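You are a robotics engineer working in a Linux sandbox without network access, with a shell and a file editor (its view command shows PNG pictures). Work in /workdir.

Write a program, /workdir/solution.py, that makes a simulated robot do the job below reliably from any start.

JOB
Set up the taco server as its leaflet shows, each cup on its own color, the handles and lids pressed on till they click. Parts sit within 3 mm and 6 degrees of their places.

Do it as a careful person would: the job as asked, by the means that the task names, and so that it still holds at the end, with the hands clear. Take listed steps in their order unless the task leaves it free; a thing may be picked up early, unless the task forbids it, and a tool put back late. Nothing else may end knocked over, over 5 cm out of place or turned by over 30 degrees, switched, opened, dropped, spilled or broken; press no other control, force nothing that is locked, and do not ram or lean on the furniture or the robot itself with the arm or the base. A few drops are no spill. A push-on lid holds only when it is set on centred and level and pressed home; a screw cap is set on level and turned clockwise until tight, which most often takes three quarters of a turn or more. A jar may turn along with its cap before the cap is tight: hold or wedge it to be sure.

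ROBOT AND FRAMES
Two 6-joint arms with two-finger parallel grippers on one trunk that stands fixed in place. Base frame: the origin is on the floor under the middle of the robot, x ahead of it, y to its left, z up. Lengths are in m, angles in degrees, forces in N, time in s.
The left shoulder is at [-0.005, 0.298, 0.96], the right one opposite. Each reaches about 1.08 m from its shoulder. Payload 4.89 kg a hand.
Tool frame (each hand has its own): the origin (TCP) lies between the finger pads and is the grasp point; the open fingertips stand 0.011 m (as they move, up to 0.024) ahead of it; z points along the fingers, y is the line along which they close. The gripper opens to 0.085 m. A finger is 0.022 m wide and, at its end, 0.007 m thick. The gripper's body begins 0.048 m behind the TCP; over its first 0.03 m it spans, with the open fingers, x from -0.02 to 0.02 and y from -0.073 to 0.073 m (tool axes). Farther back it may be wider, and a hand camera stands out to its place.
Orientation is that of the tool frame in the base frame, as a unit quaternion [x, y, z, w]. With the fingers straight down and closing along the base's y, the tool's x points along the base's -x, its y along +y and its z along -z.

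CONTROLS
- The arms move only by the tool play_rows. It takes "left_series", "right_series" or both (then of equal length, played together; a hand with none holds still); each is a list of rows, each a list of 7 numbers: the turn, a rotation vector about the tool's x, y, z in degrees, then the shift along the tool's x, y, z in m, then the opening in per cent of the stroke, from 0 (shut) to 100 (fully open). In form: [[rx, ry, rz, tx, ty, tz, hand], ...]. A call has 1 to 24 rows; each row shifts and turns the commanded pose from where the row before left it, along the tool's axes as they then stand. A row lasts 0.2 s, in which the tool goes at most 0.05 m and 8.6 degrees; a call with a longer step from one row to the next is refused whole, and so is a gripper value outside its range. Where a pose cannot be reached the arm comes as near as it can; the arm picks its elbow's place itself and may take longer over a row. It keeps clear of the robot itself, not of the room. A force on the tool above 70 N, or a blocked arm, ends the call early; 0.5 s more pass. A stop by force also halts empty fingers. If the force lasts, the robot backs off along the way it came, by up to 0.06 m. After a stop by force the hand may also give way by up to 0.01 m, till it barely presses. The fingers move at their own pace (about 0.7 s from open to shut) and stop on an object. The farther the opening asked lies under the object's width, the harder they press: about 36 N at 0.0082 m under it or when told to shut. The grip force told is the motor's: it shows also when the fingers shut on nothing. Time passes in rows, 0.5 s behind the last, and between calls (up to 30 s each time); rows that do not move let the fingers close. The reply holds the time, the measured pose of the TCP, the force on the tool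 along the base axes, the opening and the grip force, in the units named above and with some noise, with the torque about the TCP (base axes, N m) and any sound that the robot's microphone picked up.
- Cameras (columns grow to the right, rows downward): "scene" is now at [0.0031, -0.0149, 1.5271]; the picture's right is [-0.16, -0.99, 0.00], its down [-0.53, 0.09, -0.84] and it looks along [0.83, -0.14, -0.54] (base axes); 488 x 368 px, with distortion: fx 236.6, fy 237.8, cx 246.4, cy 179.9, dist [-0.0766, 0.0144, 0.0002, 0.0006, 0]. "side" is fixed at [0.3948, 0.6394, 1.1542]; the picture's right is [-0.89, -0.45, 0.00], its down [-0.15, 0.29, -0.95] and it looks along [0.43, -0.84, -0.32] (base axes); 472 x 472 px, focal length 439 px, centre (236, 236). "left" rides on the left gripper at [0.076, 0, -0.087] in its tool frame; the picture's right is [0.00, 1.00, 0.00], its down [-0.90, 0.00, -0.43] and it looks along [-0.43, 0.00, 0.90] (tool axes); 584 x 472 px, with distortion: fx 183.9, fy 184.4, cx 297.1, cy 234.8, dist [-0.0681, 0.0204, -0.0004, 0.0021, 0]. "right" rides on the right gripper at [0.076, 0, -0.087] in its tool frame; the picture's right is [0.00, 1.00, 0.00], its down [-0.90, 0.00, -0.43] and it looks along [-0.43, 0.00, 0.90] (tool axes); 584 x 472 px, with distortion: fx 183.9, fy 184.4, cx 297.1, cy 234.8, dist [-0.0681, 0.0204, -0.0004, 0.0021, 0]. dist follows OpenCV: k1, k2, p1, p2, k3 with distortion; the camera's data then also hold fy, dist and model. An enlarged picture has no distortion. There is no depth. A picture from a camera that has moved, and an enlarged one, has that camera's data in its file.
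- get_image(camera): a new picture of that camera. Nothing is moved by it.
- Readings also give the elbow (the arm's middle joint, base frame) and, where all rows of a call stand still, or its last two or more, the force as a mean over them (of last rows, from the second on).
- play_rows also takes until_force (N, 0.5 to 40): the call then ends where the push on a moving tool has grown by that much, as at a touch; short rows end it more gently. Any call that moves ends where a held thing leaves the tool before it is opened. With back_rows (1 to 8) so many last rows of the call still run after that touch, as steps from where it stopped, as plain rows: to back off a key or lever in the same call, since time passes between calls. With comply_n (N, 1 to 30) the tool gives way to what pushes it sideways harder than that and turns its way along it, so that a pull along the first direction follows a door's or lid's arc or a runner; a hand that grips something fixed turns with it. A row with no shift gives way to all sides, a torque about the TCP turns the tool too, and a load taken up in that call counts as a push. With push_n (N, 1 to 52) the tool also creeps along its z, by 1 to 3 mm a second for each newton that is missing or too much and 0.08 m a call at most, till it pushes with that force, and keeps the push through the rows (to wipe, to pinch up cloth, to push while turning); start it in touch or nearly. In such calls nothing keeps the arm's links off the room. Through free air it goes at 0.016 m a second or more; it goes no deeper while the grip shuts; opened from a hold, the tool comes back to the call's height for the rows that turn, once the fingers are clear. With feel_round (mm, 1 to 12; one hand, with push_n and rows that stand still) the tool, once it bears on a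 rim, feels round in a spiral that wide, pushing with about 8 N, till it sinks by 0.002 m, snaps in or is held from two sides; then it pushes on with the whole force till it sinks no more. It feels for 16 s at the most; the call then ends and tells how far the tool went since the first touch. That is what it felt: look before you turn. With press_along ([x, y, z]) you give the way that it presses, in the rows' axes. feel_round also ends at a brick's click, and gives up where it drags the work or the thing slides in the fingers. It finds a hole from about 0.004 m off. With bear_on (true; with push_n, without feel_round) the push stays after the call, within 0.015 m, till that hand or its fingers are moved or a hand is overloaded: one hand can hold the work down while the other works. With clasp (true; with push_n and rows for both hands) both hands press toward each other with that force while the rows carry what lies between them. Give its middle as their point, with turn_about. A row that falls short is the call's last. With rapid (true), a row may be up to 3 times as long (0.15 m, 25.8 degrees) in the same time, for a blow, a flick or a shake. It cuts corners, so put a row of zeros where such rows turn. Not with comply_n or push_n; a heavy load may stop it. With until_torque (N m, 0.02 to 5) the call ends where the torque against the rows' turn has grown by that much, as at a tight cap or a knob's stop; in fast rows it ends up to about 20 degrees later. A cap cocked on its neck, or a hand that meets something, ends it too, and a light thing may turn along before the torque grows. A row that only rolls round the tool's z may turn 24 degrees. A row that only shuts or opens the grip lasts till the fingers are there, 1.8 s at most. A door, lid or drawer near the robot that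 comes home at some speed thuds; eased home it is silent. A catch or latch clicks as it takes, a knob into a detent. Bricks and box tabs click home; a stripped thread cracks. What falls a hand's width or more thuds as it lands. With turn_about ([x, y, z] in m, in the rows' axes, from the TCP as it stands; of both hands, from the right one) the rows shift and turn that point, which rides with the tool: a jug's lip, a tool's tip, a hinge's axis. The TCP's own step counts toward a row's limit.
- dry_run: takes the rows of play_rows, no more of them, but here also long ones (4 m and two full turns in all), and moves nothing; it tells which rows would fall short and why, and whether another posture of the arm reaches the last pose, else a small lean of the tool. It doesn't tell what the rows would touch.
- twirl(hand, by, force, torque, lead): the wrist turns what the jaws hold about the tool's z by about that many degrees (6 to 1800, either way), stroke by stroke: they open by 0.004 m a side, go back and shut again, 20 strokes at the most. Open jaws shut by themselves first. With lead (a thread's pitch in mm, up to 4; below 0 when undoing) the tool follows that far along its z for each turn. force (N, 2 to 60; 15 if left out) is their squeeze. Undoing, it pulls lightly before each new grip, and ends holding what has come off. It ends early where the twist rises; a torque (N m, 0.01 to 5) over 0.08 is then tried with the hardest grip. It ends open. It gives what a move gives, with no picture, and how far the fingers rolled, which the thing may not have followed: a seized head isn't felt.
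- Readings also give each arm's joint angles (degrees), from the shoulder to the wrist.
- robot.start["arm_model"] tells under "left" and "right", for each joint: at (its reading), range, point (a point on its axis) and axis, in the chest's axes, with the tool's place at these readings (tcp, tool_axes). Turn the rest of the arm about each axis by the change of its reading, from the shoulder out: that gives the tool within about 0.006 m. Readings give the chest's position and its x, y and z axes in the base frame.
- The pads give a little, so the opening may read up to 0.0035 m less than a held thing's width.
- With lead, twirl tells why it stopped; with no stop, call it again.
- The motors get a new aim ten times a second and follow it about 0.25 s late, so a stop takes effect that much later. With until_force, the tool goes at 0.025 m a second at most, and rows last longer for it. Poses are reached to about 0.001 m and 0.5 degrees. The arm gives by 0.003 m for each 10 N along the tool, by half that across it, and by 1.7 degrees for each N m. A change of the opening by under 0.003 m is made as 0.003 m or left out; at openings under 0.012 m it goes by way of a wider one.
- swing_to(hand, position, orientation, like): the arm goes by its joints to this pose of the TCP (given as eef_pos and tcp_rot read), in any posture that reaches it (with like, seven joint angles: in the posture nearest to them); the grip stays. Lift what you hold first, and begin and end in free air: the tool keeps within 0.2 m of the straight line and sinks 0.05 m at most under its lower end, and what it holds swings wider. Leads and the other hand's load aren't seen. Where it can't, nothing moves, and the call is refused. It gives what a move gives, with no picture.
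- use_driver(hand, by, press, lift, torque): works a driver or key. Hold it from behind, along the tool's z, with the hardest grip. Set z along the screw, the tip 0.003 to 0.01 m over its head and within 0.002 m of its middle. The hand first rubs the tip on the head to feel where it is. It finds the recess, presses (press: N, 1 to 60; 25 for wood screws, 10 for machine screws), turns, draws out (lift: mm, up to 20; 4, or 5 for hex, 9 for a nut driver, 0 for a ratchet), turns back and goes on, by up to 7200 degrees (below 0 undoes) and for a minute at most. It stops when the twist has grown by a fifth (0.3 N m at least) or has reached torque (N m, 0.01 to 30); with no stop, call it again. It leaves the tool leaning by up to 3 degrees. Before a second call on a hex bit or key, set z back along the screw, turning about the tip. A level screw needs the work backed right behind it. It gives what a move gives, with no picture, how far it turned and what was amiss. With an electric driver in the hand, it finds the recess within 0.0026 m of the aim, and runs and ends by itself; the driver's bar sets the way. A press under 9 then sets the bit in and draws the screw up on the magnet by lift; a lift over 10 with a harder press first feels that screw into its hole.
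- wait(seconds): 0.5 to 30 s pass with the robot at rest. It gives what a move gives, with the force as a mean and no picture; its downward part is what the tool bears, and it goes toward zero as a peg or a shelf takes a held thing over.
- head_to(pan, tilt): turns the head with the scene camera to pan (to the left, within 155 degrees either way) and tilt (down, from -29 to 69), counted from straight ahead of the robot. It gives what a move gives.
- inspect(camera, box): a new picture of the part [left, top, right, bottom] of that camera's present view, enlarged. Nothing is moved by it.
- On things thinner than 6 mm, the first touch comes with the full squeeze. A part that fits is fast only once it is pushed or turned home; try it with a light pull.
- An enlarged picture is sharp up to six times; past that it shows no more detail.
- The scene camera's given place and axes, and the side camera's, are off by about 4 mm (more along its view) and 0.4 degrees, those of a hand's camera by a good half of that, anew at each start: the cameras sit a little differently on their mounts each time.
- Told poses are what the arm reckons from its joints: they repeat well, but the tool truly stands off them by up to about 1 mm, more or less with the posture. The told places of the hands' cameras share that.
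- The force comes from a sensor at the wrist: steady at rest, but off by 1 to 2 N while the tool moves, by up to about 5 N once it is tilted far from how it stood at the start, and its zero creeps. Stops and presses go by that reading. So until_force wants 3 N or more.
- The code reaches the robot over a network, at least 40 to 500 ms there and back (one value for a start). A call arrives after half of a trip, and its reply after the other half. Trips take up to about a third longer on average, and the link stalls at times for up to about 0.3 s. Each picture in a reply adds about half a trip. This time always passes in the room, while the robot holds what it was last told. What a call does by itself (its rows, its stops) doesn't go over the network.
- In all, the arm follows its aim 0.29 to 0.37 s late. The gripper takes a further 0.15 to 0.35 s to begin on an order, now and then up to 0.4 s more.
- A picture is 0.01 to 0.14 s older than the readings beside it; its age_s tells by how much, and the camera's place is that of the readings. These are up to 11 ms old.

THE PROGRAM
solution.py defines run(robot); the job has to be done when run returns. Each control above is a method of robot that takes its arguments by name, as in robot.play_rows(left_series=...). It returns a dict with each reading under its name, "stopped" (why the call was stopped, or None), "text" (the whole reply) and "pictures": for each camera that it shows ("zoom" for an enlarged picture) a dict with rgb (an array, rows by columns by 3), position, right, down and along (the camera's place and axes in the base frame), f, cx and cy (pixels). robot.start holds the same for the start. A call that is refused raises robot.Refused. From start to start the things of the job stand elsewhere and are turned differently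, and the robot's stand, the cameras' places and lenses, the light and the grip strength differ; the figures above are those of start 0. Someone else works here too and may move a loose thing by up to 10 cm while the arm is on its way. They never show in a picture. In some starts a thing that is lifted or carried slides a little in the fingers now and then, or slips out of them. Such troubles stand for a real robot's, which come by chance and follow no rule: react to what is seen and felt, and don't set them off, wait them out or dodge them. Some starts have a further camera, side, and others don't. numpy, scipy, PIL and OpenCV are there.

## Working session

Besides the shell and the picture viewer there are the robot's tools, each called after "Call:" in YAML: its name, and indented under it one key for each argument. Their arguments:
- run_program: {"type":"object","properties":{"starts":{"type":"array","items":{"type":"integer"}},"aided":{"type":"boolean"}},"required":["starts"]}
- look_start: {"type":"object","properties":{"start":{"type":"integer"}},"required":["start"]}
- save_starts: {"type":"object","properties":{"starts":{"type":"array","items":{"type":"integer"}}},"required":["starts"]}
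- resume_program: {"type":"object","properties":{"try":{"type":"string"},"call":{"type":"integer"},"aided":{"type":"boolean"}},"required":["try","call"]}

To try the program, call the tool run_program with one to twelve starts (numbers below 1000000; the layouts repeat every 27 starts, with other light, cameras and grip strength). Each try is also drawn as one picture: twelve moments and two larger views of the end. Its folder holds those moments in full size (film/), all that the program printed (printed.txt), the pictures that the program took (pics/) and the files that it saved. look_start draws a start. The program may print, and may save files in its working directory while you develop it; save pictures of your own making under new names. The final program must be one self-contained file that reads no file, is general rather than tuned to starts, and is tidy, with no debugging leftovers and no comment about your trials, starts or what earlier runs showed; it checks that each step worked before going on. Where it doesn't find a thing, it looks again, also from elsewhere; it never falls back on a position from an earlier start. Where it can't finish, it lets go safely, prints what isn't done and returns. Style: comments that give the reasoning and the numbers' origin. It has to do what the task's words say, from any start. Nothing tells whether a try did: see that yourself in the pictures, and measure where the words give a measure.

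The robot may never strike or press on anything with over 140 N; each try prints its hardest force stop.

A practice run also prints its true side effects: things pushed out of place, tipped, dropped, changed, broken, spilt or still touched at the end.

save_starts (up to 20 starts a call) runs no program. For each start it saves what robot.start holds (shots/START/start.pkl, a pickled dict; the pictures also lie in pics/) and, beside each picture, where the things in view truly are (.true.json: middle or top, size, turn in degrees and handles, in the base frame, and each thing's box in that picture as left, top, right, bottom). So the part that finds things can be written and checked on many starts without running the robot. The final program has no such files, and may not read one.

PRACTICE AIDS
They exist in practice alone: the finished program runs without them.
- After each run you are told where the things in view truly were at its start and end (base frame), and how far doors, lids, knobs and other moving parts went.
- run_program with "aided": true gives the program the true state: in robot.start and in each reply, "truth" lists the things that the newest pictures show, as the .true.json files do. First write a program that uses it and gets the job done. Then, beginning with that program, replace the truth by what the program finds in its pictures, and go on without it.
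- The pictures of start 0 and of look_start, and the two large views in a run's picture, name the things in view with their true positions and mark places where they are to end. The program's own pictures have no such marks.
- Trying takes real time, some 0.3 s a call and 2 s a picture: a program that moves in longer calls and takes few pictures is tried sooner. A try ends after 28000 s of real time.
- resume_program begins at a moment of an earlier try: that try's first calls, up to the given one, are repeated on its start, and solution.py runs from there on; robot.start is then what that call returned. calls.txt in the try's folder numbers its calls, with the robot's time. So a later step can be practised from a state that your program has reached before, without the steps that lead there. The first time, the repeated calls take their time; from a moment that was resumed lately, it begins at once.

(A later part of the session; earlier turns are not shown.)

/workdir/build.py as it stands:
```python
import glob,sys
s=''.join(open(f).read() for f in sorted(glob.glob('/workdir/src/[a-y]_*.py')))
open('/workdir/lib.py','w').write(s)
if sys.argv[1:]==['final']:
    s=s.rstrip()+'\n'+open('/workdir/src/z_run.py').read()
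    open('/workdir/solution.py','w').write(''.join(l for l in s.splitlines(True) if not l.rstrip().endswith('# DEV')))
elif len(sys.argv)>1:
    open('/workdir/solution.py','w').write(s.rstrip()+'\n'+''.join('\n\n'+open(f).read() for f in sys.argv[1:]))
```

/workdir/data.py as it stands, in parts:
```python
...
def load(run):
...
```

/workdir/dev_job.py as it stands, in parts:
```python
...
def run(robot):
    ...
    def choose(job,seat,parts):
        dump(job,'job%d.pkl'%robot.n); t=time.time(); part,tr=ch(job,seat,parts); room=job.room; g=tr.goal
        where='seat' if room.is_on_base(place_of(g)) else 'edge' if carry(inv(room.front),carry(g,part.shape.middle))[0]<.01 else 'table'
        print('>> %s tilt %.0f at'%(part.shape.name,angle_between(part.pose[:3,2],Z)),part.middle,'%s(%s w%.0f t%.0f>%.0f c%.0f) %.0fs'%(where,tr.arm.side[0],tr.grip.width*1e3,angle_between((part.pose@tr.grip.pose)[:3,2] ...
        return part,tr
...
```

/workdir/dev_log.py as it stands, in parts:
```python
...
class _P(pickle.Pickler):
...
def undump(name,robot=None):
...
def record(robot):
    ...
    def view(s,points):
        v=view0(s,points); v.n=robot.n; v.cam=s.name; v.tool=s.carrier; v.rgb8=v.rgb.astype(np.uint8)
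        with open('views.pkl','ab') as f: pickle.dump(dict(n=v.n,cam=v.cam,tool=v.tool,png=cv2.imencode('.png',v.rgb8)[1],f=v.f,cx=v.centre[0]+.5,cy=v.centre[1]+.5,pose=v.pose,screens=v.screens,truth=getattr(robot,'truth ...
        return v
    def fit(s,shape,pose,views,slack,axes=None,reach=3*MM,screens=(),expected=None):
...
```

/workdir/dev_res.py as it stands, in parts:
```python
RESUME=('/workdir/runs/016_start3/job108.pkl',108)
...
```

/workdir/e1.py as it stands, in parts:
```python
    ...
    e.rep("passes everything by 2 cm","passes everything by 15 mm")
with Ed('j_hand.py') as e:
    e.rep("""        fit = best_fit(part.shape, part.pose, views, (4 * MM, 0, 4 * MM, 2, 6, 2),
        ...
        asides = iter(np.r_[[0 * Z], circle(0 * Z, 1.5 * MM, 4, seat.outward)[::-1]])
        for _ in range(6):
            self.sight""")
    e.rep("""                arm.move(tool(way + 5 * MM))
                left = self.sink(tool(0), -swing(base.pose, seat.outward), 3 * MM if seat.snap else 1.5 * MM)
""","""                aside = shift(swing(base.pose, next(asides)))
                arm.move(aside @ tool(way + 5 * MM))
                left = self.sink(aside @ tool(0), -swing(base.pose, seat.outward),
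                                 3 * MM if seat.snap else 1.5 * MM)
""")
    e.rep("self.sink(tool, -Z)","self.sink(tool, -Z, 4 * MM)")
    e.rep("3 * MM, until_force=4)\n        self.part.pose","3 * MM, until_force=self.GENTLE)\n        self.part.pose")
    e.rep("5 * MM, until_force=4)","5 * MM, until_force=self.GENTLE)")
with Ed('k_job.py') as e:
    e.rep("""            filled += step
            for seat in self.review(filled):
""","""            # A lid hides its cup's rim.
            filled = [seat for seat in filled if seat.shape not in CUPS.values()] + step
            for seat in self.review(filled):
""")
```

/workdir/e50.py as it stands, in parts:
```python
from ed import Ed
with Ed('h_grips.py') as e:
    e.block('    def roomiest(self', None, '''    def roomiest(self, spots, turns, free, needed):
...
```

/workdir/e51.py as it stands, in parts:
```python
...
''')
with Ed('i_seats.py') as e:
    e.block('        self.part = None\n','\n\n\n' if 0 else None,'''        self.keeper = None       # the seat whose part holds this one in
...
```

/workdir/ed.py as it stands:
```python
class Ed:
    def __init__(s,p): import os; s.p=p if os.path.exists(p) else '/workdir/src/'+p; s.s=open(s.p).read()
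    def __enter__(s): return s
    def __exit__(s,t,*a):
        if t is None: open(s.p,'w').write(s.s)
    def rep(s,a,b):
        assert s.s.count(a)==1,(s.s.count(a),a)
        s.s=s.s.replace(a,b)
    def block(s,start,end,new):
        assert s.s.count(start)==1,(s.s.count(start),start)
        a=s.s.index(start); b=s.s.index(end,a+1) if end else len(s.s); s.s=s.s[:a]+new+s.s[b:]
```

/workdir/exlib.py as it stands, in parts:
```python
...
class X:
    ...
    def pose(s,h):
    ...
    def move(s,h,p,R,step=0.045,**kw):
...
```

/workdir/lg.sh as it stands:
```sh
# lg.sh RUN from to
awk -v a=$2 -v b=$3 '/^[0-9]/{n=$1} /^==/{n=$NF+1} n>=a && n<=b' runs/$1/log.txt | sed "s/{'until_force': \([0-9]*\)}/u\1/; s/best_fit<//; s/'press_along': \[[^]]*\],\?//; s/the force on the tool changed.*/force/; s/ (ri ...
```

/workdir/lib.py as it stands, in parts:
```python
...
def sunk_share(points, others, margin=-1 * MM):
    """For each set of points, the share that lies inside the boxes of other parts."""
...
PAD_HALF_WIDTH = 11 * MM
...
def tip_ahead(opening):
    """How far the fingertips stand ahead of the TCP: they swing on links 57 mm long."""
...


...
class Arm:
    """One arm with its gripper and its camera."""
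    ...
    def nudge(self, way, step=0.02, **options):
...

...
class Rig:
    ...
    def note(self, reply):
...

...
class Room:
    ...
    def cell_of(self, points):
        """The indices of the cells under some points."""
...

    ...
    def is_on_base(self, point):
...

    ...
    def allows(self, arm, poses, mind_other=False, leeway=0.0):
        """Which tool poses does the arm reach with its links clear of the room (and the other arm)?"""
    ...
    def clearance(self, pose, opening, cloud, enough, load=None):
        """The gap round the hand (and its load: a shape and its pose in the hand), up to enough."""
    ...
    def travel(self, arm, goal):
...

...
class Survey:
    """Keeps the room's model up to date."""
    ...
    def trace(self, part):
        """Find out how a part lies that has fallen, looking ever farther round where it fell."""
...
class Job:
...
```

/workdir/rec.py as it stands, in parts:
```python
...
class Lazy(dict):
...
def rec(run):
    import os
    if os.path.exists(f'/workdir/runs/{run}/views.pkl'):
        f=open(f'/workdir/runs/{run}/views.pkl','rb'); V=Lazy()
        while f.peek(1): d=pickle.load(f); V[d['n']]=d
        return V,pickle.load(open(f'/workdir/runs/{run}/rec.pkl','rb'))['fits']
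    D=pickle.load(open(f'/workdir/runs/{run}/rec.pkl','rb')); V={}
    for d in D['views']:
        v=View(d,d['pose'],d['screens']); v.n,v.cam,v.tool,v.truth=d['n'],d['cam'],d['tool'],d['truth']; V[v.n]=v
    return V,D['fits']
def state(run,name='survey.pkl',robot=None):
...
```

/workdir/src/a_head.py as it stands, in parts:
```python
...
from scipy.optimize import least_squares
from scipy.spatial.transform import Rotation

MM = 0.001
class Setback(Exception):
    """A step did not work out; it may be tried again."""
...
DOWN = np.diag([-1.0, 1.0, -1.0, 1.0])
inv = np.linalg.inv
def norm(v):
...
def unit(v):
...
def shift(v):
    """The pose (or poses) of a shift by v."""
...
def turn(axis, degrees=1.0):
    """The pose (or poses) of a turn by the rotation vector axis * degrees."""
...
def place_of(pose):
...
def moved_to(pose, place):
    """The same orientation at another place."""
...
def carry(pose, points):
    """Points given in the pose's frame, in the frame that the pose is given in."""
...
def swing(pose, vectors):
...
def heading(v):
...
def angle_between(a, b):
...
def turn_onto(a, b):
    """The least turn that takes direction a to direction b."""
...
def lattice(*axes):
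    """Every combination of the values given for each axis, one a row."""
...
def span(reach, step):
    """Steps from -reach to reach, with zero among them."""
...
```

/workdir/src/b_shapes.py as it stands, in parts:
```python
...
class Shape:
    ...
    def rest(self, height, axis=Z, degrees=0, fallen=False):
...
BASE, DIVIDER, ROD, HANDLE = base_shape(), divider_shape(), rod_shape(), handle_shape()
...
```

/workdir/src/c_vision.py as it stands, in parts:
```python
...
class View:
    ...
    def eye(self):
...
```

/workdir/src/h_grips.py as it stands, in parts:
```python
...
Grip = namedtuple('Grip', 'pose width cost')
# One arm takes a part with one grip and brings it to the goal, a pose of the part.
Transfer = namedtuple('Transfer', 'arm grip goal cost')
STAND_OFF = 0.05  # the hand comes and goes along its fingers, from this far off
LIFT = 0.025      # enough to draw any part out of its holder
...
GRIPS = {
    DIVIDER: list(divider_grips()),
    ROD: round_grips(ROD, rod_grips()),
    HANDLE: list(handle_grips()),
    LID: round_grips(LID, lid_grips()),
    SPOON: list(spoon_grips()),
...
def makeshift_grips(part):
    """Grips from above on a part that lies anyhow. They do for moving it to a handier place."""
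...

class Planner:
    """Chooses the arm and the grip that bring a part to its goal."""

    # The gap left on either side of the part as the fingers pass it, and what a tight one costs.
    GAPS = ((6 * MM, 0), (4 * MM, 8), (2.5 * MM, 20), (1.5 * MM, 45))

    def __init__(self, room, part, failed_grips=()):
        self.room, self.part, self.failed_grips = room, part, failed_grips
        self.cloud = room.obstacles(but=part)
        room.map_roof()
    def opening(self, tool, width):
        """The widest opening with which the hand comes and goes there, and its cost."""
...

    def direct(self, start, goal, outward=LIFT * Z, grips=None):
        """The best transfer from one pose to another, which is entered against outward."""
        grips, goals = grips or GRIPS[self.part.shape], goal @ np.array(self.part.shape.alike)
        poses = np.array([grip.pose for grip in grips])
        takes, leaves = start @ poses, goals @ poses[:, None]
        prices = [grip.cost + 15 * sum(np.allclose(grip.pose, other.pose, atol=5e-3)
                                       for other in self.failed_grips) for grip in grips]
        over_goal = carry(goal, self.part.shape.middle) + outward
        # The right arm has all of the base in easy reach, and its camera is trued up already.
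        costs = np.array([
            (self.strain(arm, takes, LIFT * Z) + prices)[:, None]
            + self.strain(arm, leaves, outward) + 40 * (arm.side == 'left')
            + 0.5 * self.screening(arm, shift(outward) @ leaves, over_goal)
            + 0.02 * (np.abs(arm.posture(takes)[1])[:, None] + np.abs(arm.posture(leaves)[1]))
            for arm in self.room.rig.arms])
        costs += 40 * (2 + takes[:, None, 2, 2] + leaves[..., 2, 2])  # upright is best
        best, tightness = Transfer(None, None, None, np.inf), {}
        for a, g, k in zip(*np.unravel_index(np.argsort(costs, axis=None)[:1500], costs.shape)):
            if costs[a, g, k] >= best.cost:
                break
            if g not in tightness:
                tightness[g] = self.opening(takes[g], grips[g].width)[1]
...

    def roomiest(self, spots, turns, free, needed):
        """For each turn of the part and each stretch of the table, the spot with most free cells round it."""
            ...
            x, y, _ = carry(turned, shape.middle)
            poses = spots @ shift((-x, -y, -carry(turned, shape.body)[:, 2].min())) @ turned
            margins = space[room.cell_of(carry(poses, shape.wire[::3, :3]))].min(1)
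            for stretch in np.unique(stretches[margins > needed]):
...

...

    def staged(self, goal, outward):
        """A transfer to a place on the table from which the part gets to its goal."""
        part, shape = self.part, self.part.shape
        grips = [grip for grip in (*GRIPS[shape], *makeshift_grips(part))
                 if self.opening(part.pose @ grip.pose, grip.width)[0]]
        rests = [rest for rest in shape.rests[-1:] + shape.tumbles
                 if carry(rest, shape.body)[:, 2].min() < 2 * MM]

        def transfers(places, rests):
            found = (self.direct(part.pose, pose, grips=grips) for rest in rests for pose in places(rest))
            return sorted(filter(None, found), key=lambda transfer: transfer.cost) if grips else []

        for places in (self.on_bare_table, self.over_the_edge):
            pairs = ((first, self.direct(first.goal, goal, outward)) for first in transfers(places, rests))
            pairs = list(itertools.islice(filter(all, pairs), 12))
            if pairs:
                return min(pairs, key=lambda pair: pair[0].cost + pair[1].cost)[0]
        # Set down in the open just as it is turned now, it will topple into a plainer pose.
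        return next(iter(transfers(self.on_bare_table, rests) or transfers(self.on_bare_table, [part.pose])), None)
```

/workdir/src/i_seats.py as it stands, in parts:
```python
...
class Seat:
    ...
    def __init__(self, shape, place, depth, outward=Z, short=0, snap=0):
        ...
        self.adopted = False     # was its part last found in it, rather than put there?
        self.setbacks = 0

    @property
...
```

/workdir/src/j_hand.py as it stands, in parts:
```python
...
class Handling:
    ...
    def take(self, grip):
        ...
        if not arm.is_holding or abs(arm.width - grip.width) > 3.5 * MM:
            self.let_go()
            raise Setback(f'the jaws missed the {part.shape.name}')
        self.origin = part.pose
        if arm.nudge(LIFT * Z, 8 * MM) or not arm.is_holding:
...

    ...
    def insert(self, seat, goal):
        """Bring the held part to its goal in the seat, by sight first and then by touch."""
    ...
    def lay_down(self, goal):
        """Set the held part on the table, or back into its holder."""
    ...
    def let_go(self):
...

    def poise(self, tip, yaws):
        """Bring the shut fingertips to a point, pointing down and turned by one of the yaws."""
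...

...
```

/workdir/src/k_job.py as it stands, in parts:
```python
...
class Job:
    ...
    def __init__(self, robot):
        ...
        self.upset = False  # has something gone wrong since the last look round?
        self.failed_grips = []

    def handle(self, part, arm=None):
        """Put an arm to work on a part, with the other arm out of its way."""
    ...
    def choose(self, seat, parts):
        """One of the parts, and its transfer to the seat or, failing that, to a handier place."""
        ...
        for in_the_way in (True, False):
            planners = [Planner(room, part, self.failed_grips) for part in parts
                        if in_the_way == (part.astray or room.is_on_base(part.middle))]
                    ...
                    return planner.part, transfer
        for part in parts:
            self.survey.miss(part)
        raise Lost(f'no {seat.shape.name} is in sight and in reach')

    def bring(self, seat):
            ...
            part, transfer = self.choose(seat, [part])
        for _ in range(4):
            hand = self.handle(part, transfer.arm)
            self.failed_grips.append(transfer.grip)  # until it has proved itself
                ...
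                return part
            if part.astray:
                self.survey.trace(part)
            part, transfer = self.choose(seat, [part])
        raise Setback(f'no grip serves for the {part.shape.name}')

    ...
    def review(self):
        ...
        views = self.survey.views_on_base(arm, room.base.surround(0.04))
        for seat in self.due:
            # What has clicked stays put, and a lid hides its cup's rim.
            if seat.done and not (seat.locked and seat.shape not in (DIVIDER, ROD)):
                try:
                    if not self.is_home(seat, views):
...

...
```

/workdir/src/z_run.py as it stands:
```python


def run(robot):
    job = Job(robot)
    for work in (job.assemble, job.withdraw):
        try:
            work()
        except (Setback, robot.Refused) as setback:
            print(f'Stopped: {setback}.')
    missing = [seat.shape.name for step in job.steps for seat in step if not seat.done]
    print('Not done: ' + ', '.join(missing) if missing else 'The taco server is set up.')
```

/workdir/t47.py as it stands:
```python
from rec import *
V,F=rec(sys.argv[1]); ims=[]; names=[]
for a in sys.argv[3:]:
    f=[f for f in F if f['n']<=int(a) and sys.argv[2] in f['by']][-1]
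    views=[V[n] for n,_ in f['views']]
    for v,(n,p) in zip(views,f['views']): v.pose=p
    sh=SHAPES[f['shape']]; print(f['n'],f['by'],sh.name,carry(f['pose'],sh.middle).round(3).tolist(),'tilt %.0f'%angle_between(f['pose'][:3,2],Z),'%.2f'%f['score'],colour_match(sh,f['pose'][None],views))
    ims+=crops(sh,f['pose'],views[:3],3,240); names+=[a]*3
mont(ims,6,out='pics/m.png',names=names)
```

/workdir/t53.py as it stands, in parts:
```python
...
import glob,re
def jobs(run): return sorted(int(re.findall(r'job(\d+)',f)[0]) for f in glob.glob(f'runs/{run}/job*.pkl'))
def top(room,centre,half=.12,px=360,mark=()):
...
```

```bash
cd /workdir && cat > e61.py <<'EOF'
from ed import Ed
with Ed('a_head.py') as e:
    e.rep("from scipy.spatial.transform import Rotation","from scipy.spatial import KDTree\nfrom scipy.spatial.transform import Rotation")
with Ed('h_grips.py') as e:
    e.rep("""# One arm takes a part with one grip and brings it to the goal, a pose of the part.
""","""# One arm takes a part with one grip and brings it to the goal, a pose of the part.
# With a grip of no width, it drags the part there under its shut fingertips.
""")
    e.rep("""class Planner:
""","""def fingertip_poses(points):
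    \"\"\"Tool poses, ever more tilted, in which the lowest edge of the shut fingertips lies on the points.\"\"\"
    corners = lattice((-PAD_HALF_WIDTH, PAD_HALF_WIDTH), (-6.5 * MM, 6.5 * MM), [tip_ahead(0)])
    for tilt, yaw in itertools.product([0 * X, *(a * b for a in (20, -20, 40, -40) for b in (X, Y))],
                                       range(0, 360, 30)):
        tool = turn(Z, yaw) @ DOWN @ turn(tilt)
        tips = swing(tool, corners)
        yield from moved_to(tool, points - tips[tips[:, 2] < tips[:, 2].min() + MM].mean(0))


class Planner:
""")
    e.rep("""    def direct(self, start""","""    def price(self, grip):
        \"\"\"A grip that has failed is tried less gladly, and so is any that closes the same way.\"\"\"
        alike = [other for other in self.failed_grips if abs(other.width - grip.width) < 2 * MM
                 and abs(other.pose[:3, 1] @ grip.pose[:3, 1]) > 0.95]
        return grip.cost + 15 * sum(1 + np.allclose(grip.pose, other.pose, atol=5e-3) for other in alike)

    def direct(self, start""")
    e.rep("""        prices = [grip.cost + 15 * sum(np.allclose(grip.pose, other.pose, atol=5e-3)
                                       for other in self.failed_grips) for grip in grips]
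""","""        prices = [self.price(grip) for grip in grips]
""")
    e.block("    def staged(self","",'''    def staged(self, goal, outward):
        """A transfer to a place on the table from which the part gets to its goal."""
        part, shape = self.part, self.part.shape
        grips = [grip for grip in (*GRIPS[shape], *makeshift_grips(part))
                 if self.opening(part.pose @ grip.pose, grip.width)[0]]
        rests = [rest for rest in shape.rests[-1:] + shape.tumbles
                 if carry(rest, shape.body)[:, 2].min() < 2 * MM]
        # Set down just as it is turned now, the part will topple into the nearest of its rests.
        nearest = max(rests, key=lambda rest: rest[2, :3] @ part.pose[2, :3])
        toppled = turn_onto(swing(part.pose, nearest[2, :3]), Z) @ part.pose

        def transfers(places, turns):
            found = (self.direct(part.pose, pose, grips=grips) for each in turns for pose in places(each))
            return sorted(filter(None, found), key=lambda transfer: transfer.cost) if grips else []

        def settled(pose):
            return self.grounded(moved_to(pose @ inv(part.pose) @ toppled, place_of(pose)))

        for places, turns, outcome in ((self.on_bare_table, rests, np.array),
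                                       (self.on_bare_table, [part.pose], settled),
                                       (self.over_the_edge, rests, np.array)):
            best, least = None, np.inf
            for first in transfers(places, turns):
                second = first.cost < least and self.direct(outcome(first.goal), goal, outward)
                if second and first.cost + second.cost < least:
                    best, least = first, first.cost + second.cost
            if best:
                return best
        # In the open, the next move is found more easily.
        return next(iter(transfers(self.on_bare_table, [*rests, part.pose])), None)

    def ways_out(self):
        """Level shifts that bring the part into the open without running into much, the best first."""
        part, room = self.part, self.room
        body = carry(part.pose, part.shape.body)[::len(part.shape.body) // 400 + 1]
        others = np.vstack([room.clutter[:, :3], *[carry(other.pose, other.shape.body)
                                                   for other in room.parts if other is not part]])
        others = KDTree(others[others[:, 2] > body[:, 2].min() + 2 * MM])
        lengthwise = heading(swing(part.pose, np.eye(3)[np.argmax(np.ptp(part.shape.bounds, axis=0))]))
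        ways = []
        for way in swing(turn(Z, lengthwise + np.arange(0, 360, 15)), X):
            shifts = np.arange(0, 0.075, 0.01)[:, None] * way
            gaps = others.query(body + shifts[:, None], distance_upper_bound=0.03)[0].clip(0, 0.03)
            rubbing = np.maximum.accumulate((gaps < 2 * MM).mean(1))
            gains = gaps.mean(1) - gaps[0].mean() - 0.05 * (rubbing - rubbing[0])
            on_table = room.top[room.cell_of(body + 1.2 * shifts[:, None])].all(1)
            ways += [(gain, way) for gain, way in zip(gains * on_table, shifts) if gain > 3 * MM]
        return [way for _, way in sorted(ways, key=lambda entry: -entry[0])]

    def dragged(self):
        """A way to pull a part that is hemmed in out into the open, with the fingertips on its top."""
        part, room, arm = self.part, self.room, self.room.rig.arms[0]
        body = carry(part.pose, part.shape.body)
        body = body[np.argsort(-body[:, 2])]
        tops = body[np.unique(np.floor(body[:, :2] / (0.2 * part.shape.radius)), axis=0, return_index=True)[1]]
        cloud = self.cloud[norm(self.cloud[:, :3] - part.middle) < 0.3]

        def clear(poses):
            return room.allows(arm, poses).all() and all(
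                room.clearance(pose, 0.0, cloud, 1.5 * MM) >= 1.5 * MM for pose in poses)

        ways = [] if part.shape.brittle else self.ways_out()
        backs = shift(np.linspace(0, -STAND_OFF, 4)[:, None] * Z)
        tools = [tool for tool in fingertip_poses(tops) if ways and clear(tool @ backs)]
        for way in ways:
            # Pulled by its leading end, the part trails behind.
            grips = [Grip(inv(part.pose) @ tool, 0.0, 100 * (1 + tool[2, 2]) - place_of(tool) @ unit(way) / MM)
                     for tool in tools]
            for grip in sorted(grips, key=self.price):
                tool = part.pose @ grip.pose
                if clear(shift(np.linspace(way, 0.15 * way, 6)) @ tool) and clear(shift(way) @ tool @ backs):
                    return Transfer(arm, grip, shift(way) @ part.pose, 0)
        return None


''')
    e.rep("""            poses = spots @ shift((-x, -y, -carry(turned, shape.body)[:, 2].min())) @ turned
""","""            poses = spots @ shift((-x, -y, -room.height)) @ self.grounded(turned)
""")
    e.rep("""    def roomiest(self""","""    def grounded(self, pose):
        \"\"\"The pose raised or lowered till the part touches the table.\"\"\"
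        return shift((self.room.height - carry(pose, self.part.shape.body)[:, 2].min()) * Z) @ pose

    def roomiest(self""")
with Ed('i_seats.py') as e:
    e.rep("        self.setbacks = 0\n","        self.setbacks, self.failed_grips = 0, []\n")
with Ed('j_hand.py') as e:
    e.rep("""            self.let_go()
            raise Setback(f'the jaws missed""","""            self.let_go()
            part.astray = True
            raise Setback(f'the jaws missed""")
    e.rep("""    def poise(self""",'''    def drag(self, grip, goal):
        """Pull the part toward a goal under the shut fingertips: rubber drags more than wood."""
        arm, part = self.arm, self.part
        over = shift(3 * MM * Z) @ part.pose @ grip.pose
        arm.opening, part.astray = 0.0, True
        self.room.travel(arm, over @ shift(-STAND_OFF * Z))
        if not arm.move(over, until_force=self.TOUCH):
            arm.nudge(-0.01 * Z, 1 * MM, until_force=self.GENTLE)
            start = place_of(arm.pose)
            arm.nudge(place_of(goal - part.pose), 4 * MM, until_force=self.TOUCH)
            part.pose = shift(place_of(arm.pose) - start) @ part.pose
        arm.nudge(3 * MM * Z)
        arm.move(arm.pose @ shift(-STAND_OFF * Z))

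    def poise(self''')
with Ed('k_job.py') as e:
    e.rep("        self.failed_grips = []\n","")
    e.block("            planners = [Planner(room, part, self.failed_grips)","        for part in parts:\n            self.survey.miss","""            planners = [Planner(room, part, seat.failed_grips) for part in parts
                        if in_the_way == (part.astray or room.is_on_base(part.middle))]
            for plan in (lambda planner: planner.direct(planner.part.pose, goal, outward),
                         lambda planner: planner.staged(goal, outward), Planner.dragged):
                plans = list(filter(all, zip(planners, map(plan, planners))))
                if plans:  # the most awkward part goes first, while there is most room on the base
                    planner, transfer = max(plans, key=lambda plan: plan[1].cost)
                    return planner.part, planner.is_doubtful(transfer.grip) and planner.dragged() or transfer
""")
    e.block("        for _ in range(4):\n            hand = self.handle(part, transfer.arm)","            if part.astray:\n                self.survey.trace(part)\n            part, transfer","""        for _ in range(6):
            hand = self.handle(part, transfer.arm)
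            seat.failed_grips.append(transfer.grip)  # until it has proved itself
            if not transfer.grip.width:
                hand.drag(transfer.grip, transfer.goal)
            elif room.is_on_base(place_of(transfer.goal)):
                hand.take(transfer.grip)
                self.rig.clicked = False
                hand.insert(seat, transfer.goal)
                seat.clicked, seat.adopted = self.rig.clicked, False
                hand.let_go()
                return part
            else:
                hand.take(transfer.grip)
                hand.lay_down(transfer.goal)
                hand.let_go()
                seat.failed_grips.pop()
""")
    e.rep("""        for seat in self.due:
            # What has clicked stays put, and a lid hides its cup's rim.
            if seat.done and not (seat.locked and seat.shape not in (DIVIDER, ROD)):
""","""        fallen = [(part.pose, part.shape.solids) for part in room.parts if part.astray]
        for seat in filter(lambda seat: seat.done, self.due):
            # What has clicked stays put, a lid hides its cup's rim, and a fallen part misleads the fit.
            steady = seat.locked and seat.shape not in (DIVIDER, ROD)
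            if not steady and not sunk_share(seat.part.cloud()[:, :3], fallen, 5 * MM):
""")
with Ed('h_grips.py') as e:
    e.rep("""    def ways_out(self):""",'''    def is_doubtful(self, grip):
        """A fallen part is not measured well enough for a tight grip, or one has failed on it before."""
        tightness = self.opening(self.part.pose @ grip.pose, grip.width)[1]
        return self.part.astray and grip.width and (tightness > 10 or len(self.failed_grips) > 1)

    def ways_out(self):''')
EOF
python3 e61.py && python3 build.py && sed -i "s/^    return s$/    for st in getattr(s,'steps',()):\n        for q in st: q.failed_grips=getattr(q,'failed_grips',[])\n    return s/" rec.py && cat > t54.py <<'EOF'
from t53 import *
import t43,time
Arm.manages=lambda *a:True
def desc(tr,part,room):
    if tr.grip.width: return t43.desc(tr,part,room)
    t=part.pose@tr.grip.pose; B=inv(room.base.pose)
    return 'drag(at %s by %s t%.0f)'%((carry(B,carry(t,tip_ahead(0)*Z))*1e3).round(),(swing(B,place_of(tr.goal-part.pose))*1e3).round()[:2],angle_between(t[:3,2],-Z))
def plan(job,seat,part):
    out=[]; t=time.time()
    for _ in range(5):
        try: _,tr=job.choose(seat,[part])
        except Lost: out.append('NONE'); break
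        out.append(desc(tr,part,job.room)); part.pose=tr.goal
        if out[-1][0]=='s': break
    return ' '.join(out)+' %.0fs'%(time.time()-t)
if __name__=='__main__':
  for a in sys.argv[1:]:
    run,n=a.split(':'); n=max(j for j in jobs(run) if j<=int(n)); job=state(run,f'job{n}.pkl'); room=job.room
    for arm in job.rig.arms: arm.held=None
    part=[p for p in room.parts if p.astray][0]; seat=next(s for st in job.steps for s in st if s.shape is part.shape and not s.part)
    print(a,plan(job,seat,part),flush=True)
EOF
sed -i 's/^import t43,time/import time; exec(open("t43.py").read().split("def setup")[0].replace("def desc","def desc0").replace("from rec import *",""))/; s/t43.desc/desc0/' t54.py; (python3 t54.py 029_start27:497 029_start27:598 029_start28:528 >o1.txt 2>&1 & python3 t54.py 029_start29:469 029_start36:442 029_start36:486 >o2.txt 2>&1; wait); cat o1.txt o2.txt
```

```text
029_start27:497 drag(at [146. -91.   7.] by [ 36. -60.] t0) seat(r w8 t59>32 c161) 34s
029_start27:598 drag(at [147. -98.   8.] by [ 35. -60.] t0) seat(r w8 t59>32 c134) 16s
029_start28:528 drag(at [143.  58.   6.] by [ 69. -10.] t0) table90(r w8 t36>19 c151) seat(r w8 t58>32 c170) 51s
029_start29:469 drag(at [138. -64.  11.] by [ 66. -22.] t40) edge90(r w8 t41>40 c90) seat(r w4 t90>15 c51) 33s
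029_start36:442 drag(at [117.  91.   7.] by [21. 67.] t0) table90(r w8 t22>20 c147) seat(r w8 t58>32 c144) 43s
029_start36:486 drag(at [115.  91.   7.] by [21. 67.] t0) table90(r w8 t29>0 c155) seat(r w8 t58>32 c164) 35s
```

```bash
cd /workdir && cat > e62.py <<'EOF'
from ed import Ed
with Ed('h_grips.py') as e:
    e.rep("""            shifts = np.arange(0, 0.075, 0.01)[:, None] * way
            gaps = others.query(body + shifts[:, None], distance_upper_bound=0.03)[0].clip(0, 0.03)
            rubbing = np.maximum.accumulate((gaps < 2 * MM).mean(1))
            gains = gaps.mean(1) - gaps[0].mean() - 0.05 * (rubbing - rubbing[0])
""","""            shifts = np.arange(0, 0.07, 6 * MM)[:, None] * way
            gaps = others.query(body + shifts[:, None], distance_upper_bound=0.025)[0].clip(0, 0.025)
            rubbing = np.maximum.accumulate((gaps < 1.5 * MM).mean(1))
            gains = gaps.mean(1) - gaps[0].mean() - 0.2 * (rubbing - rubbing[0]) - 0.02 * norm(shifts)
""")
    e.rep("if gain > 3 * MM]","if gain > 2 * MM]")
    e.rep("""                     for tool in tools]
""","""                     for tool, tip in zip(tools, tips) if room.is_on_base(tip) == room.is_on_base(tip + way)]
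""")
    e.rep("""        for way in ways:
            # Pulled by its leading end, the part trails behind.
""","""        tips = [carry(tool, tip_ahead(0) * Z) for tool in tools]
        for way in ways:
            # Pulled by its leading end, the part trails behind. Pressed past the base's edge, it tips.
""")
EOF
python3 e62.py && python3 build.py && (python3 t54.py 029_start27:497 029_start27:598 029_start28:528 >o1.txt 2>&1 & python3 t54.py 029_start29:469 029_start36:442 029_start36:486 >o2.txt 2>&1; wait); cat o1.txt o2.txt
```

```text
029_start27:497 drag(at [135. -64.  10.] by [ 21. -36.] t40) table90(r w8 t41>41 c110) seat(r w8 t59>32 c170) 55s
029_start27:598 drag(at [ 142. -101.   10.] by [ 17. -64.] t20) seat(r w8 t59>32 c135) 16s
029_start28:528 drag(at [130.  42.   7.] by [-22.  56.] t20) table90(r w8 t30>1 c155) seat(r w8 t58>32 c170) 31s
029_start29:469 drag(at [137. -51.  14.] by [ 24. -48.] t40) edge90(r w8 t20>20 c153) seat(r w4 t90>15 c51) 30s
029_start36:442 drag(at [122. 100.  11.] by [20. 63.] t20) table90(r w8 t22>20 c144) seat(r w8 t58>32 c144) 41s
029_start36:486 drag(at [120. 100.  10.] by [35. 56.] t20) table90(r w8 t35>20 c169) seat(r w8 t58>32 c144) 33s
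```

```bash
cd /workdir && cat > e63.py <<'EOF'
from ed import Ed
with Ed('h_grips.py') as e:
    e.block("def fingertip_poses(points):","class Planner:",'''def fingertip_poses():
    """Tool poses in which the lowest edge of the shut fingertips lies at the origin."""
    corners = lattice((-PAD_HALF_WIDTH, PAD_HALF_WIDTH), (-6.5 * MM, 6.5 * MM), [tip_ahead(0)])
    for tilt, axis, yaw in itertools.product(span(40, 20), (X, Y), range(0, 360, 30)):
        tool = turn(Z, yaw) @ DOWN @ turn(axis, tilt)
        tips = swing(tool, corners)
        yield moved_to(tool, -tips[tips[:, 2] < tips[:, 2].min() + MM].mean(0))


''')
    e.block("        tools = [tool for tool in fingertip_poses(tops)","        return None\n\n\n# ---" if 0 else "                tool = part.pose @ grip.pose\n                if clear(shift(np.lin",'''        touches = [(top, shift(top) @ tool) for tool in fingertip_poses() for top in tops
                   if ways and clear(shift(top) @ tool @ backs)]
        for way in ways:
            # Pulled by its leading end, the part trails behind. Pressed past the base's edge, it tips.
            grips = [Grip(inv(part.pose) @ tool, 0.0, 100 * (1 + tool[2, 2]) - top @ unit(way) / MM)
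                     for top, tool in touches
                     if room.is_on_base(top) == room.is_on_base(top + way) == room.is_on_base(part.middle)]
            for grip in sorted(grips, key=self.price):
''')
EOF
python3 e63.py && python3 build.py && (python3 t54.py 029_start27:497 029_start27:598 029_start28:528 >o1.txt 2>&1 & python3 t54.py 029_start29:469 029_start36:442 029_start36:486 >o2.txt 2>&1; wait); cat o1.txt o2.txt
```

```text
029_start27:497 drag(at [133. -73.  11.] by [ 15. -26.] t40) table90(r w9 t20>20 c146) seat(r w8 t59>32 c170) 53s
029_start27:598 drag(at [134. -64.  11.] by [ 21. -36.] t40) table90(r w8 t0>17 c144) seat(r w8 t58>32 c131) 30s
029_start28:528 drag(at [133.  48.   5.] by [-20.  50.] t0) table90(r w8 t30>1 c163) seat(r w8 t58>32 c170) 30s
029_start29:469 drag(at [132. -48.  11.] by [ 24. -48.] t40) edge90(r w8 t20>20 c153) seat(r w4 t90>15 c51) 31s
029_start36:442 drag(at [122.  32.   8.] by [20. 63.] t0) table90(r w8 t22>20 c144) seat(r w8 t58>32 c144) 43s
029_start36:486 drag(at [120.  42.   3.] by [35. 56.] t0) table90(r w8 t35>20 c169) seat(r w8 t58>32 c144) 34s
```

```bash
cd /workdir && cat dev_res.py res.sh; for s in 27 28 29 36; do grep '^== spoon' runs/029_start$s/log.txt | tr '\n' ' '; echo; done; grep '^== lid\|^== white' runs/029_start34/log.txt | tr '\n' ' '
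```

```text
RESUME=('/workdir/runs/016_start3/job108.pkl',108)
import traceback
def run(robot):
    robot=Counted(robot,RESUME[1] if RESUME else 0); record(robot)
    try:
        if RESUME:
            s=undump(RESUME[0],robot)
            if isinstance(s,Survey):
                job=Job.__new__(Job); job.rig,job.room,job.survey,job.steps=s.rig,s.room,s,seats_in_order()
            else: job=s
            job.rig.robot=robot
            for a in job.rig.arms: a.aim=getattr(a,'aim',a.pose)
            for p in job.room.parts: p.skin=skin(p.shape)
        else:
            job=Job(robot); job.survey.begin(); job.survey.take_stock()
        for step in job.steps:
            for seat in step:
                if seat.part: continue
                dump(job,'job%d.pkl'%robot.n); print('==',seat.shape.name,robot.n,file=robot.log)
                job.bring(seat)
    except Exception: print(traceback.format_exc()[-700:])
    finally: keep()
# res.sh RUN FILE N
sed "s#^RESUME=None#RESUME=('/workdir/runs/$1/$2',$3)#" dev_job.py > dev_res.py; python3 build.py dev_log.py dev_res.py
== spoon 358 == spoon 390 == spoon 405 == spoon 476 == spoon 491 == spoon 522 == spoon 553 == spoon 583 == spoon 598 == spoon 646 == spoon 694 == spoon 741 == spoon 789 
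== spoon 372 == spoon 404 == spoon 432 == spoon 478 == spoon 512 == spoon 528 == spoon 577 == spoon 625 == spoon 674 == spoon 723 
== spoon 340 == spoon 355 == spoon 426 == spoon 441 == spoon 469 == spoon 516 == spoon 563 == spoon 611 == spoon 658 
== spoon 362 == spoon 394 == spoon 409 == spoon 442 == spoon 471 == spoon 486 == spoon 535 == spoon 583 == spoon 632 == spoon 681 
== white cup 310 == lid 358 == white cup 447 == white cup 530 == white cup 613 == white cup 678 == lid 761 == lid 769 == lid 789 
```

```bash
cd /workdir && python3 - <<'EOF'
from ed import Ed
with Ed('dev_job.py') as e:
    e.rep("""    job=Job(robot)
""","""    if RESUME:
        job=undump(RESUME[0],robot); robot.n=RESUME[1]; ts=Survey.take_stock; Survey.begin=lambda s:0
        def skip(s): Survey.take_stock=ts
        Survey.take_stock=skip; job.due=[]; job.rig.note(robot.start)
        for st in job.steps:
            for q in st: q.failed_grips=getattr(q,'failed_grips',[]); q.setbacks=min(q.setbacks,1)
    else: job=Job(robot)
""")
    e.rep("import traceback\n","import traceback\nRESUME=None\n")
    e.rep("where='seat' if room","where='drag' if not tr.grip.width else 'seat' if room")
with Ed('dev_log.py') as e:
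    e.rep("with open('views.pkl','ab') as f:","with open('views%03d.pkl'%(robot.n//100),'ab') as f:")
with Ed('rec.py') as e:
    e.block("    if os.path.exists(f'/workdir/runs/{run}/views.pkl'):","        return V,pickle","""    files=sorted(glob.glob(f'/workdir/runs/{run}/views*.pkl'))
    if files:
        V=Lazy()
        for f in files:
            f=open(f,'rb')
            while f.peek(1): d=pickle.load(f); V[d['n']]=d
""")
EOF
cat > res.sh <<'EOF'
# res.sh RUN N [inject]
sed "s#^RESUME=None#RESUME=('/workdir/runs/$1/job$2.pkl',$2)#" dev_job.py > dev_res.py; python3 build.py dev_log.py $3 dev_res.py
EOF
sed -i "s/^ODDS=.*/ODDS={'':0,'shell':.7}; Job.PATIENCE=5/" dev_inject.py; bash res.sh 029_start36 442 dev_inject.py
```

```text
(no output)
```

Call:
resume_program:
  try: "029_start36"
  call: 442
  aided: true

```text
start 36: the program crashed; ended at 985 s after 0 calls; force stops 0; side effects: none; picture: runs/030_start36/film.png
truly, at the start (base frame, m): taco server base middle [0.743, -0.318, 0.75], turned -94.0 degrees; rack divider middle [0.738, 0.008, 0.77], turned -107.0 degrees; rack divider middle [0.728, -0.027, 0.77], turned -107.0 degrees; rack divider middle [0.718, -0.061, 0.77], turned -107.0 degrees; rack divider middle [0.707, -0.096, 0.77], turned -107.0 degrees; taco shell middle [0.944, 0.079, 0.767], turned -41.0 degrees; taco shell middle [0.892, -0.055, 0.775], turned -90.0 degrees; taco shell middle [0.892, -0.109, 0.775], turned -90.0 degrees; tie rod middle [0.929, -0.346, 0.766], turned -179.0 degrees; guacamole cup middle [0.691, -0.67, 0.759], turned -34.0 degrees; dip spoon middle [0.971, -0.405, 0.79], turned -89.0 degrees; salsa cup middle [0.917, -0.576, 0.759], turned -72.0 degrees; dip spoon middle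 [0.972, -0.44, 0.79], turned -89.0 degrees; sour cream cup middle [0.803, -0.64, 0.759], turned -177.0 degrees; dip spoon middle [0.973, -0.475, 0.79], turned -89.0 degrees; carrying handle middle [0.894, -0.187, 0.747], turned 168.0 degrees
truly, at the end (base frame, m): taco server base middle [0.744, -0.318, 0.75], turned -94.0 degrees; rack divider middle [0.742, -0.338, 0.776], turned -94.0 degrees; rack divider middle [0.746, -0.294, 0.776], turned -94.0 degrees; rack divider middle [0.749, -0.25, 0.776], turned -94.0 degrees; rack divider middle [0.752, -0.206, 0.776], turned -94.0 degrees; taco shell middle [0.944, 0.079, 0.767], turned -41.0 degrees; taco shell middle [0.892, -0.055, 0.775], turned -90.0 degrees; taco shell middle [0.892, -0.109, 0.775], turned -90.0 degrees; tie rod middle [0.816, -0.281, 0.785], turned -4.0 degrees; guacamole cup middle [0.803, -0.398, 0.77], turned 29.0 degrees; dip spoon middle [0.671, -0.433, 0.791], turned -95.0 degrees; salsa cup middle [0.739, -0.394, 0.77], turned -55.0 degrees; dip spoon middle [0.78, -0.438, 0.764], turned -97.0 degrees; sour cream cup middle [0.674, -0.389, 0.77], turned -150.0 degrees; dip spoon middle [0.973, -0.475, 0.79], turned -89.0 degrees; carrying handle middle [0.733, -0.465, 0.774], turned -94.0 degrees
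Traceback (most recent call last):
  File "solution.py", line 2603, in run
    if 'inject' in globals(): inject(job,robot)
                              ~~~~~~^^^^^^^^^^^
  File "solution.py", line 2556, in inject
    rng=np.random.default_rng(int(robot.start['pictures']['scene']['f']*1000)); ins,trav=Handling.insert,Room.travel; armed=[]
                                  ~~~~~~~~~~~~~~~~~~~~~~~^^^^^^^^^
KeyError: 'scene'
```

```bash
cd /workdir && sed -i "s/int(robot.start\['pictures'\]\['scene'\]\['f'\]\*1000))/int(job.rig.head.lens['f']*1000))/" dev_inject.py && head -3 dev_inject.py | cut -c1-160 && bash res.sh 029_start36 442 dev_inject.py
```

```text
ODDS={'':0,'shell':.7}; Job.PATIENCE=5
def inject(job,robot):
    rng=np.random.default_rng(int(job.rig.head.lens['f']*1000)); ins,trav=Handling.insert,Room.travel; armed=[]
```

Call:
resume_program:
  try: "029_start36"
  call: 442
  aided: true

```text
start 36: the program ran to its end; ended at 6812 s after 1527 calls; force stops 0; side effects: none; picture: runs/031_start36/film.png
truly, at the start (base frame, m): taco server base middle [0.743, -0.318, 0.75], turned -94.0 degrees; rack divider middle [0.738, 0.008, 0.77], turned -107.0 degrees; rack divider middle [0.728, -0.027, 0.77], turned -107.0 degrees; rack divider middle [0.718, -0.061, 0.77], turned -107.0 degrees; rack divider middle [0.707, -0.096, 0.77], turned -107.0 degrees; taco shell middle [0.944, 0.079, 0.767], turned -41.0 degrees; taco shell middle [0.892, -0.055, 0.775], turned -90.0 degrees; taco shell middle [0.892, -0.109, 0.775], turned -90.0 degrees; tie rod middle [0.929, -0.346, 0.766], turned -179.0 degrees; guacamole cup middle [0.691, -0.67, 0.759], turned -34.0 degrees; dip spoon middle [0.971, -0.405, 0.79], turned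 -89.0 degrees; salsa cup middle [0.917, -0.576, 0.759], turned -72.0 degrees; dip spoon middle [0.972, -0.44, 0.79], turned -89.0 degrees; sour cream cup middle [0.803, -0.64, 0.759], turned -177.0 degrees; dip spoon middle [0.973, -0.475, 0.79], turned -89.0 degrees; carrying handle middle [0.894, -0.187, 0.747], turned 168.0 degrees
truly, at the end (base frame, m): taco server base middle [0.744, -0.318, 0.75], turned -94.0 degrees; rack divider middle [0.742, -0.338, 0.776], turned -94.0 degrees; rack divider middle [0.746, -0.294, 0.776], turned -94.0 degrees; rack divider middle [0.749, -0.25, 0.776], turned -94.0 degrees; rack divider middle [0.752, -0.206, 0.776], turned -94.0 degrees; taco shell middle [0.944, 0.079, 0.767], turned -41.0 degrees; taco shell middle [0.892, -0.055, 0.775], turned -90.0 degrees; taco shell middle [0.892, -0.109, 0.775], turned -90.0 degrees; tie rod middle [0.816, -0.281, 0.785], turned -4.0 degrees; guacamole cup middle [0.803, -0.398, 0.77], turned 30.0 degrees; dip spoon middle [0.671, -0.433, 0.791], turned -95.0 degrees; salsa cup middle [0.739, -0.394, 0.77], turned -55.0 degrees; dip spoon middle [0.778, -0.437, 0.764], turned -93.0 degrees; sour cream cup middle [0.674, -0.389, 0.77], turned -150.0 degrees; dip spoon middle [0.973, -0.475, 0.79], turned -89.0 degrees; carrying handle middle [0.733, -0.465, 0.774], turned -94.0 degrees
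593 no grip serves for spoon. | 766 no grip serves for spoon. | 936 no grip serves for spoon. | 1109 no grip serves for spoon. | 1282 no grip serves for spoon. | 1453 no grip serves for spoon. | 1622 no grip serves for spoon. | 1794 no grip serves for spoon. | 1968 no grip serves for spoon. | 1968 Stopped: a step cannot be finished | 1969 ['spoon'] |
```

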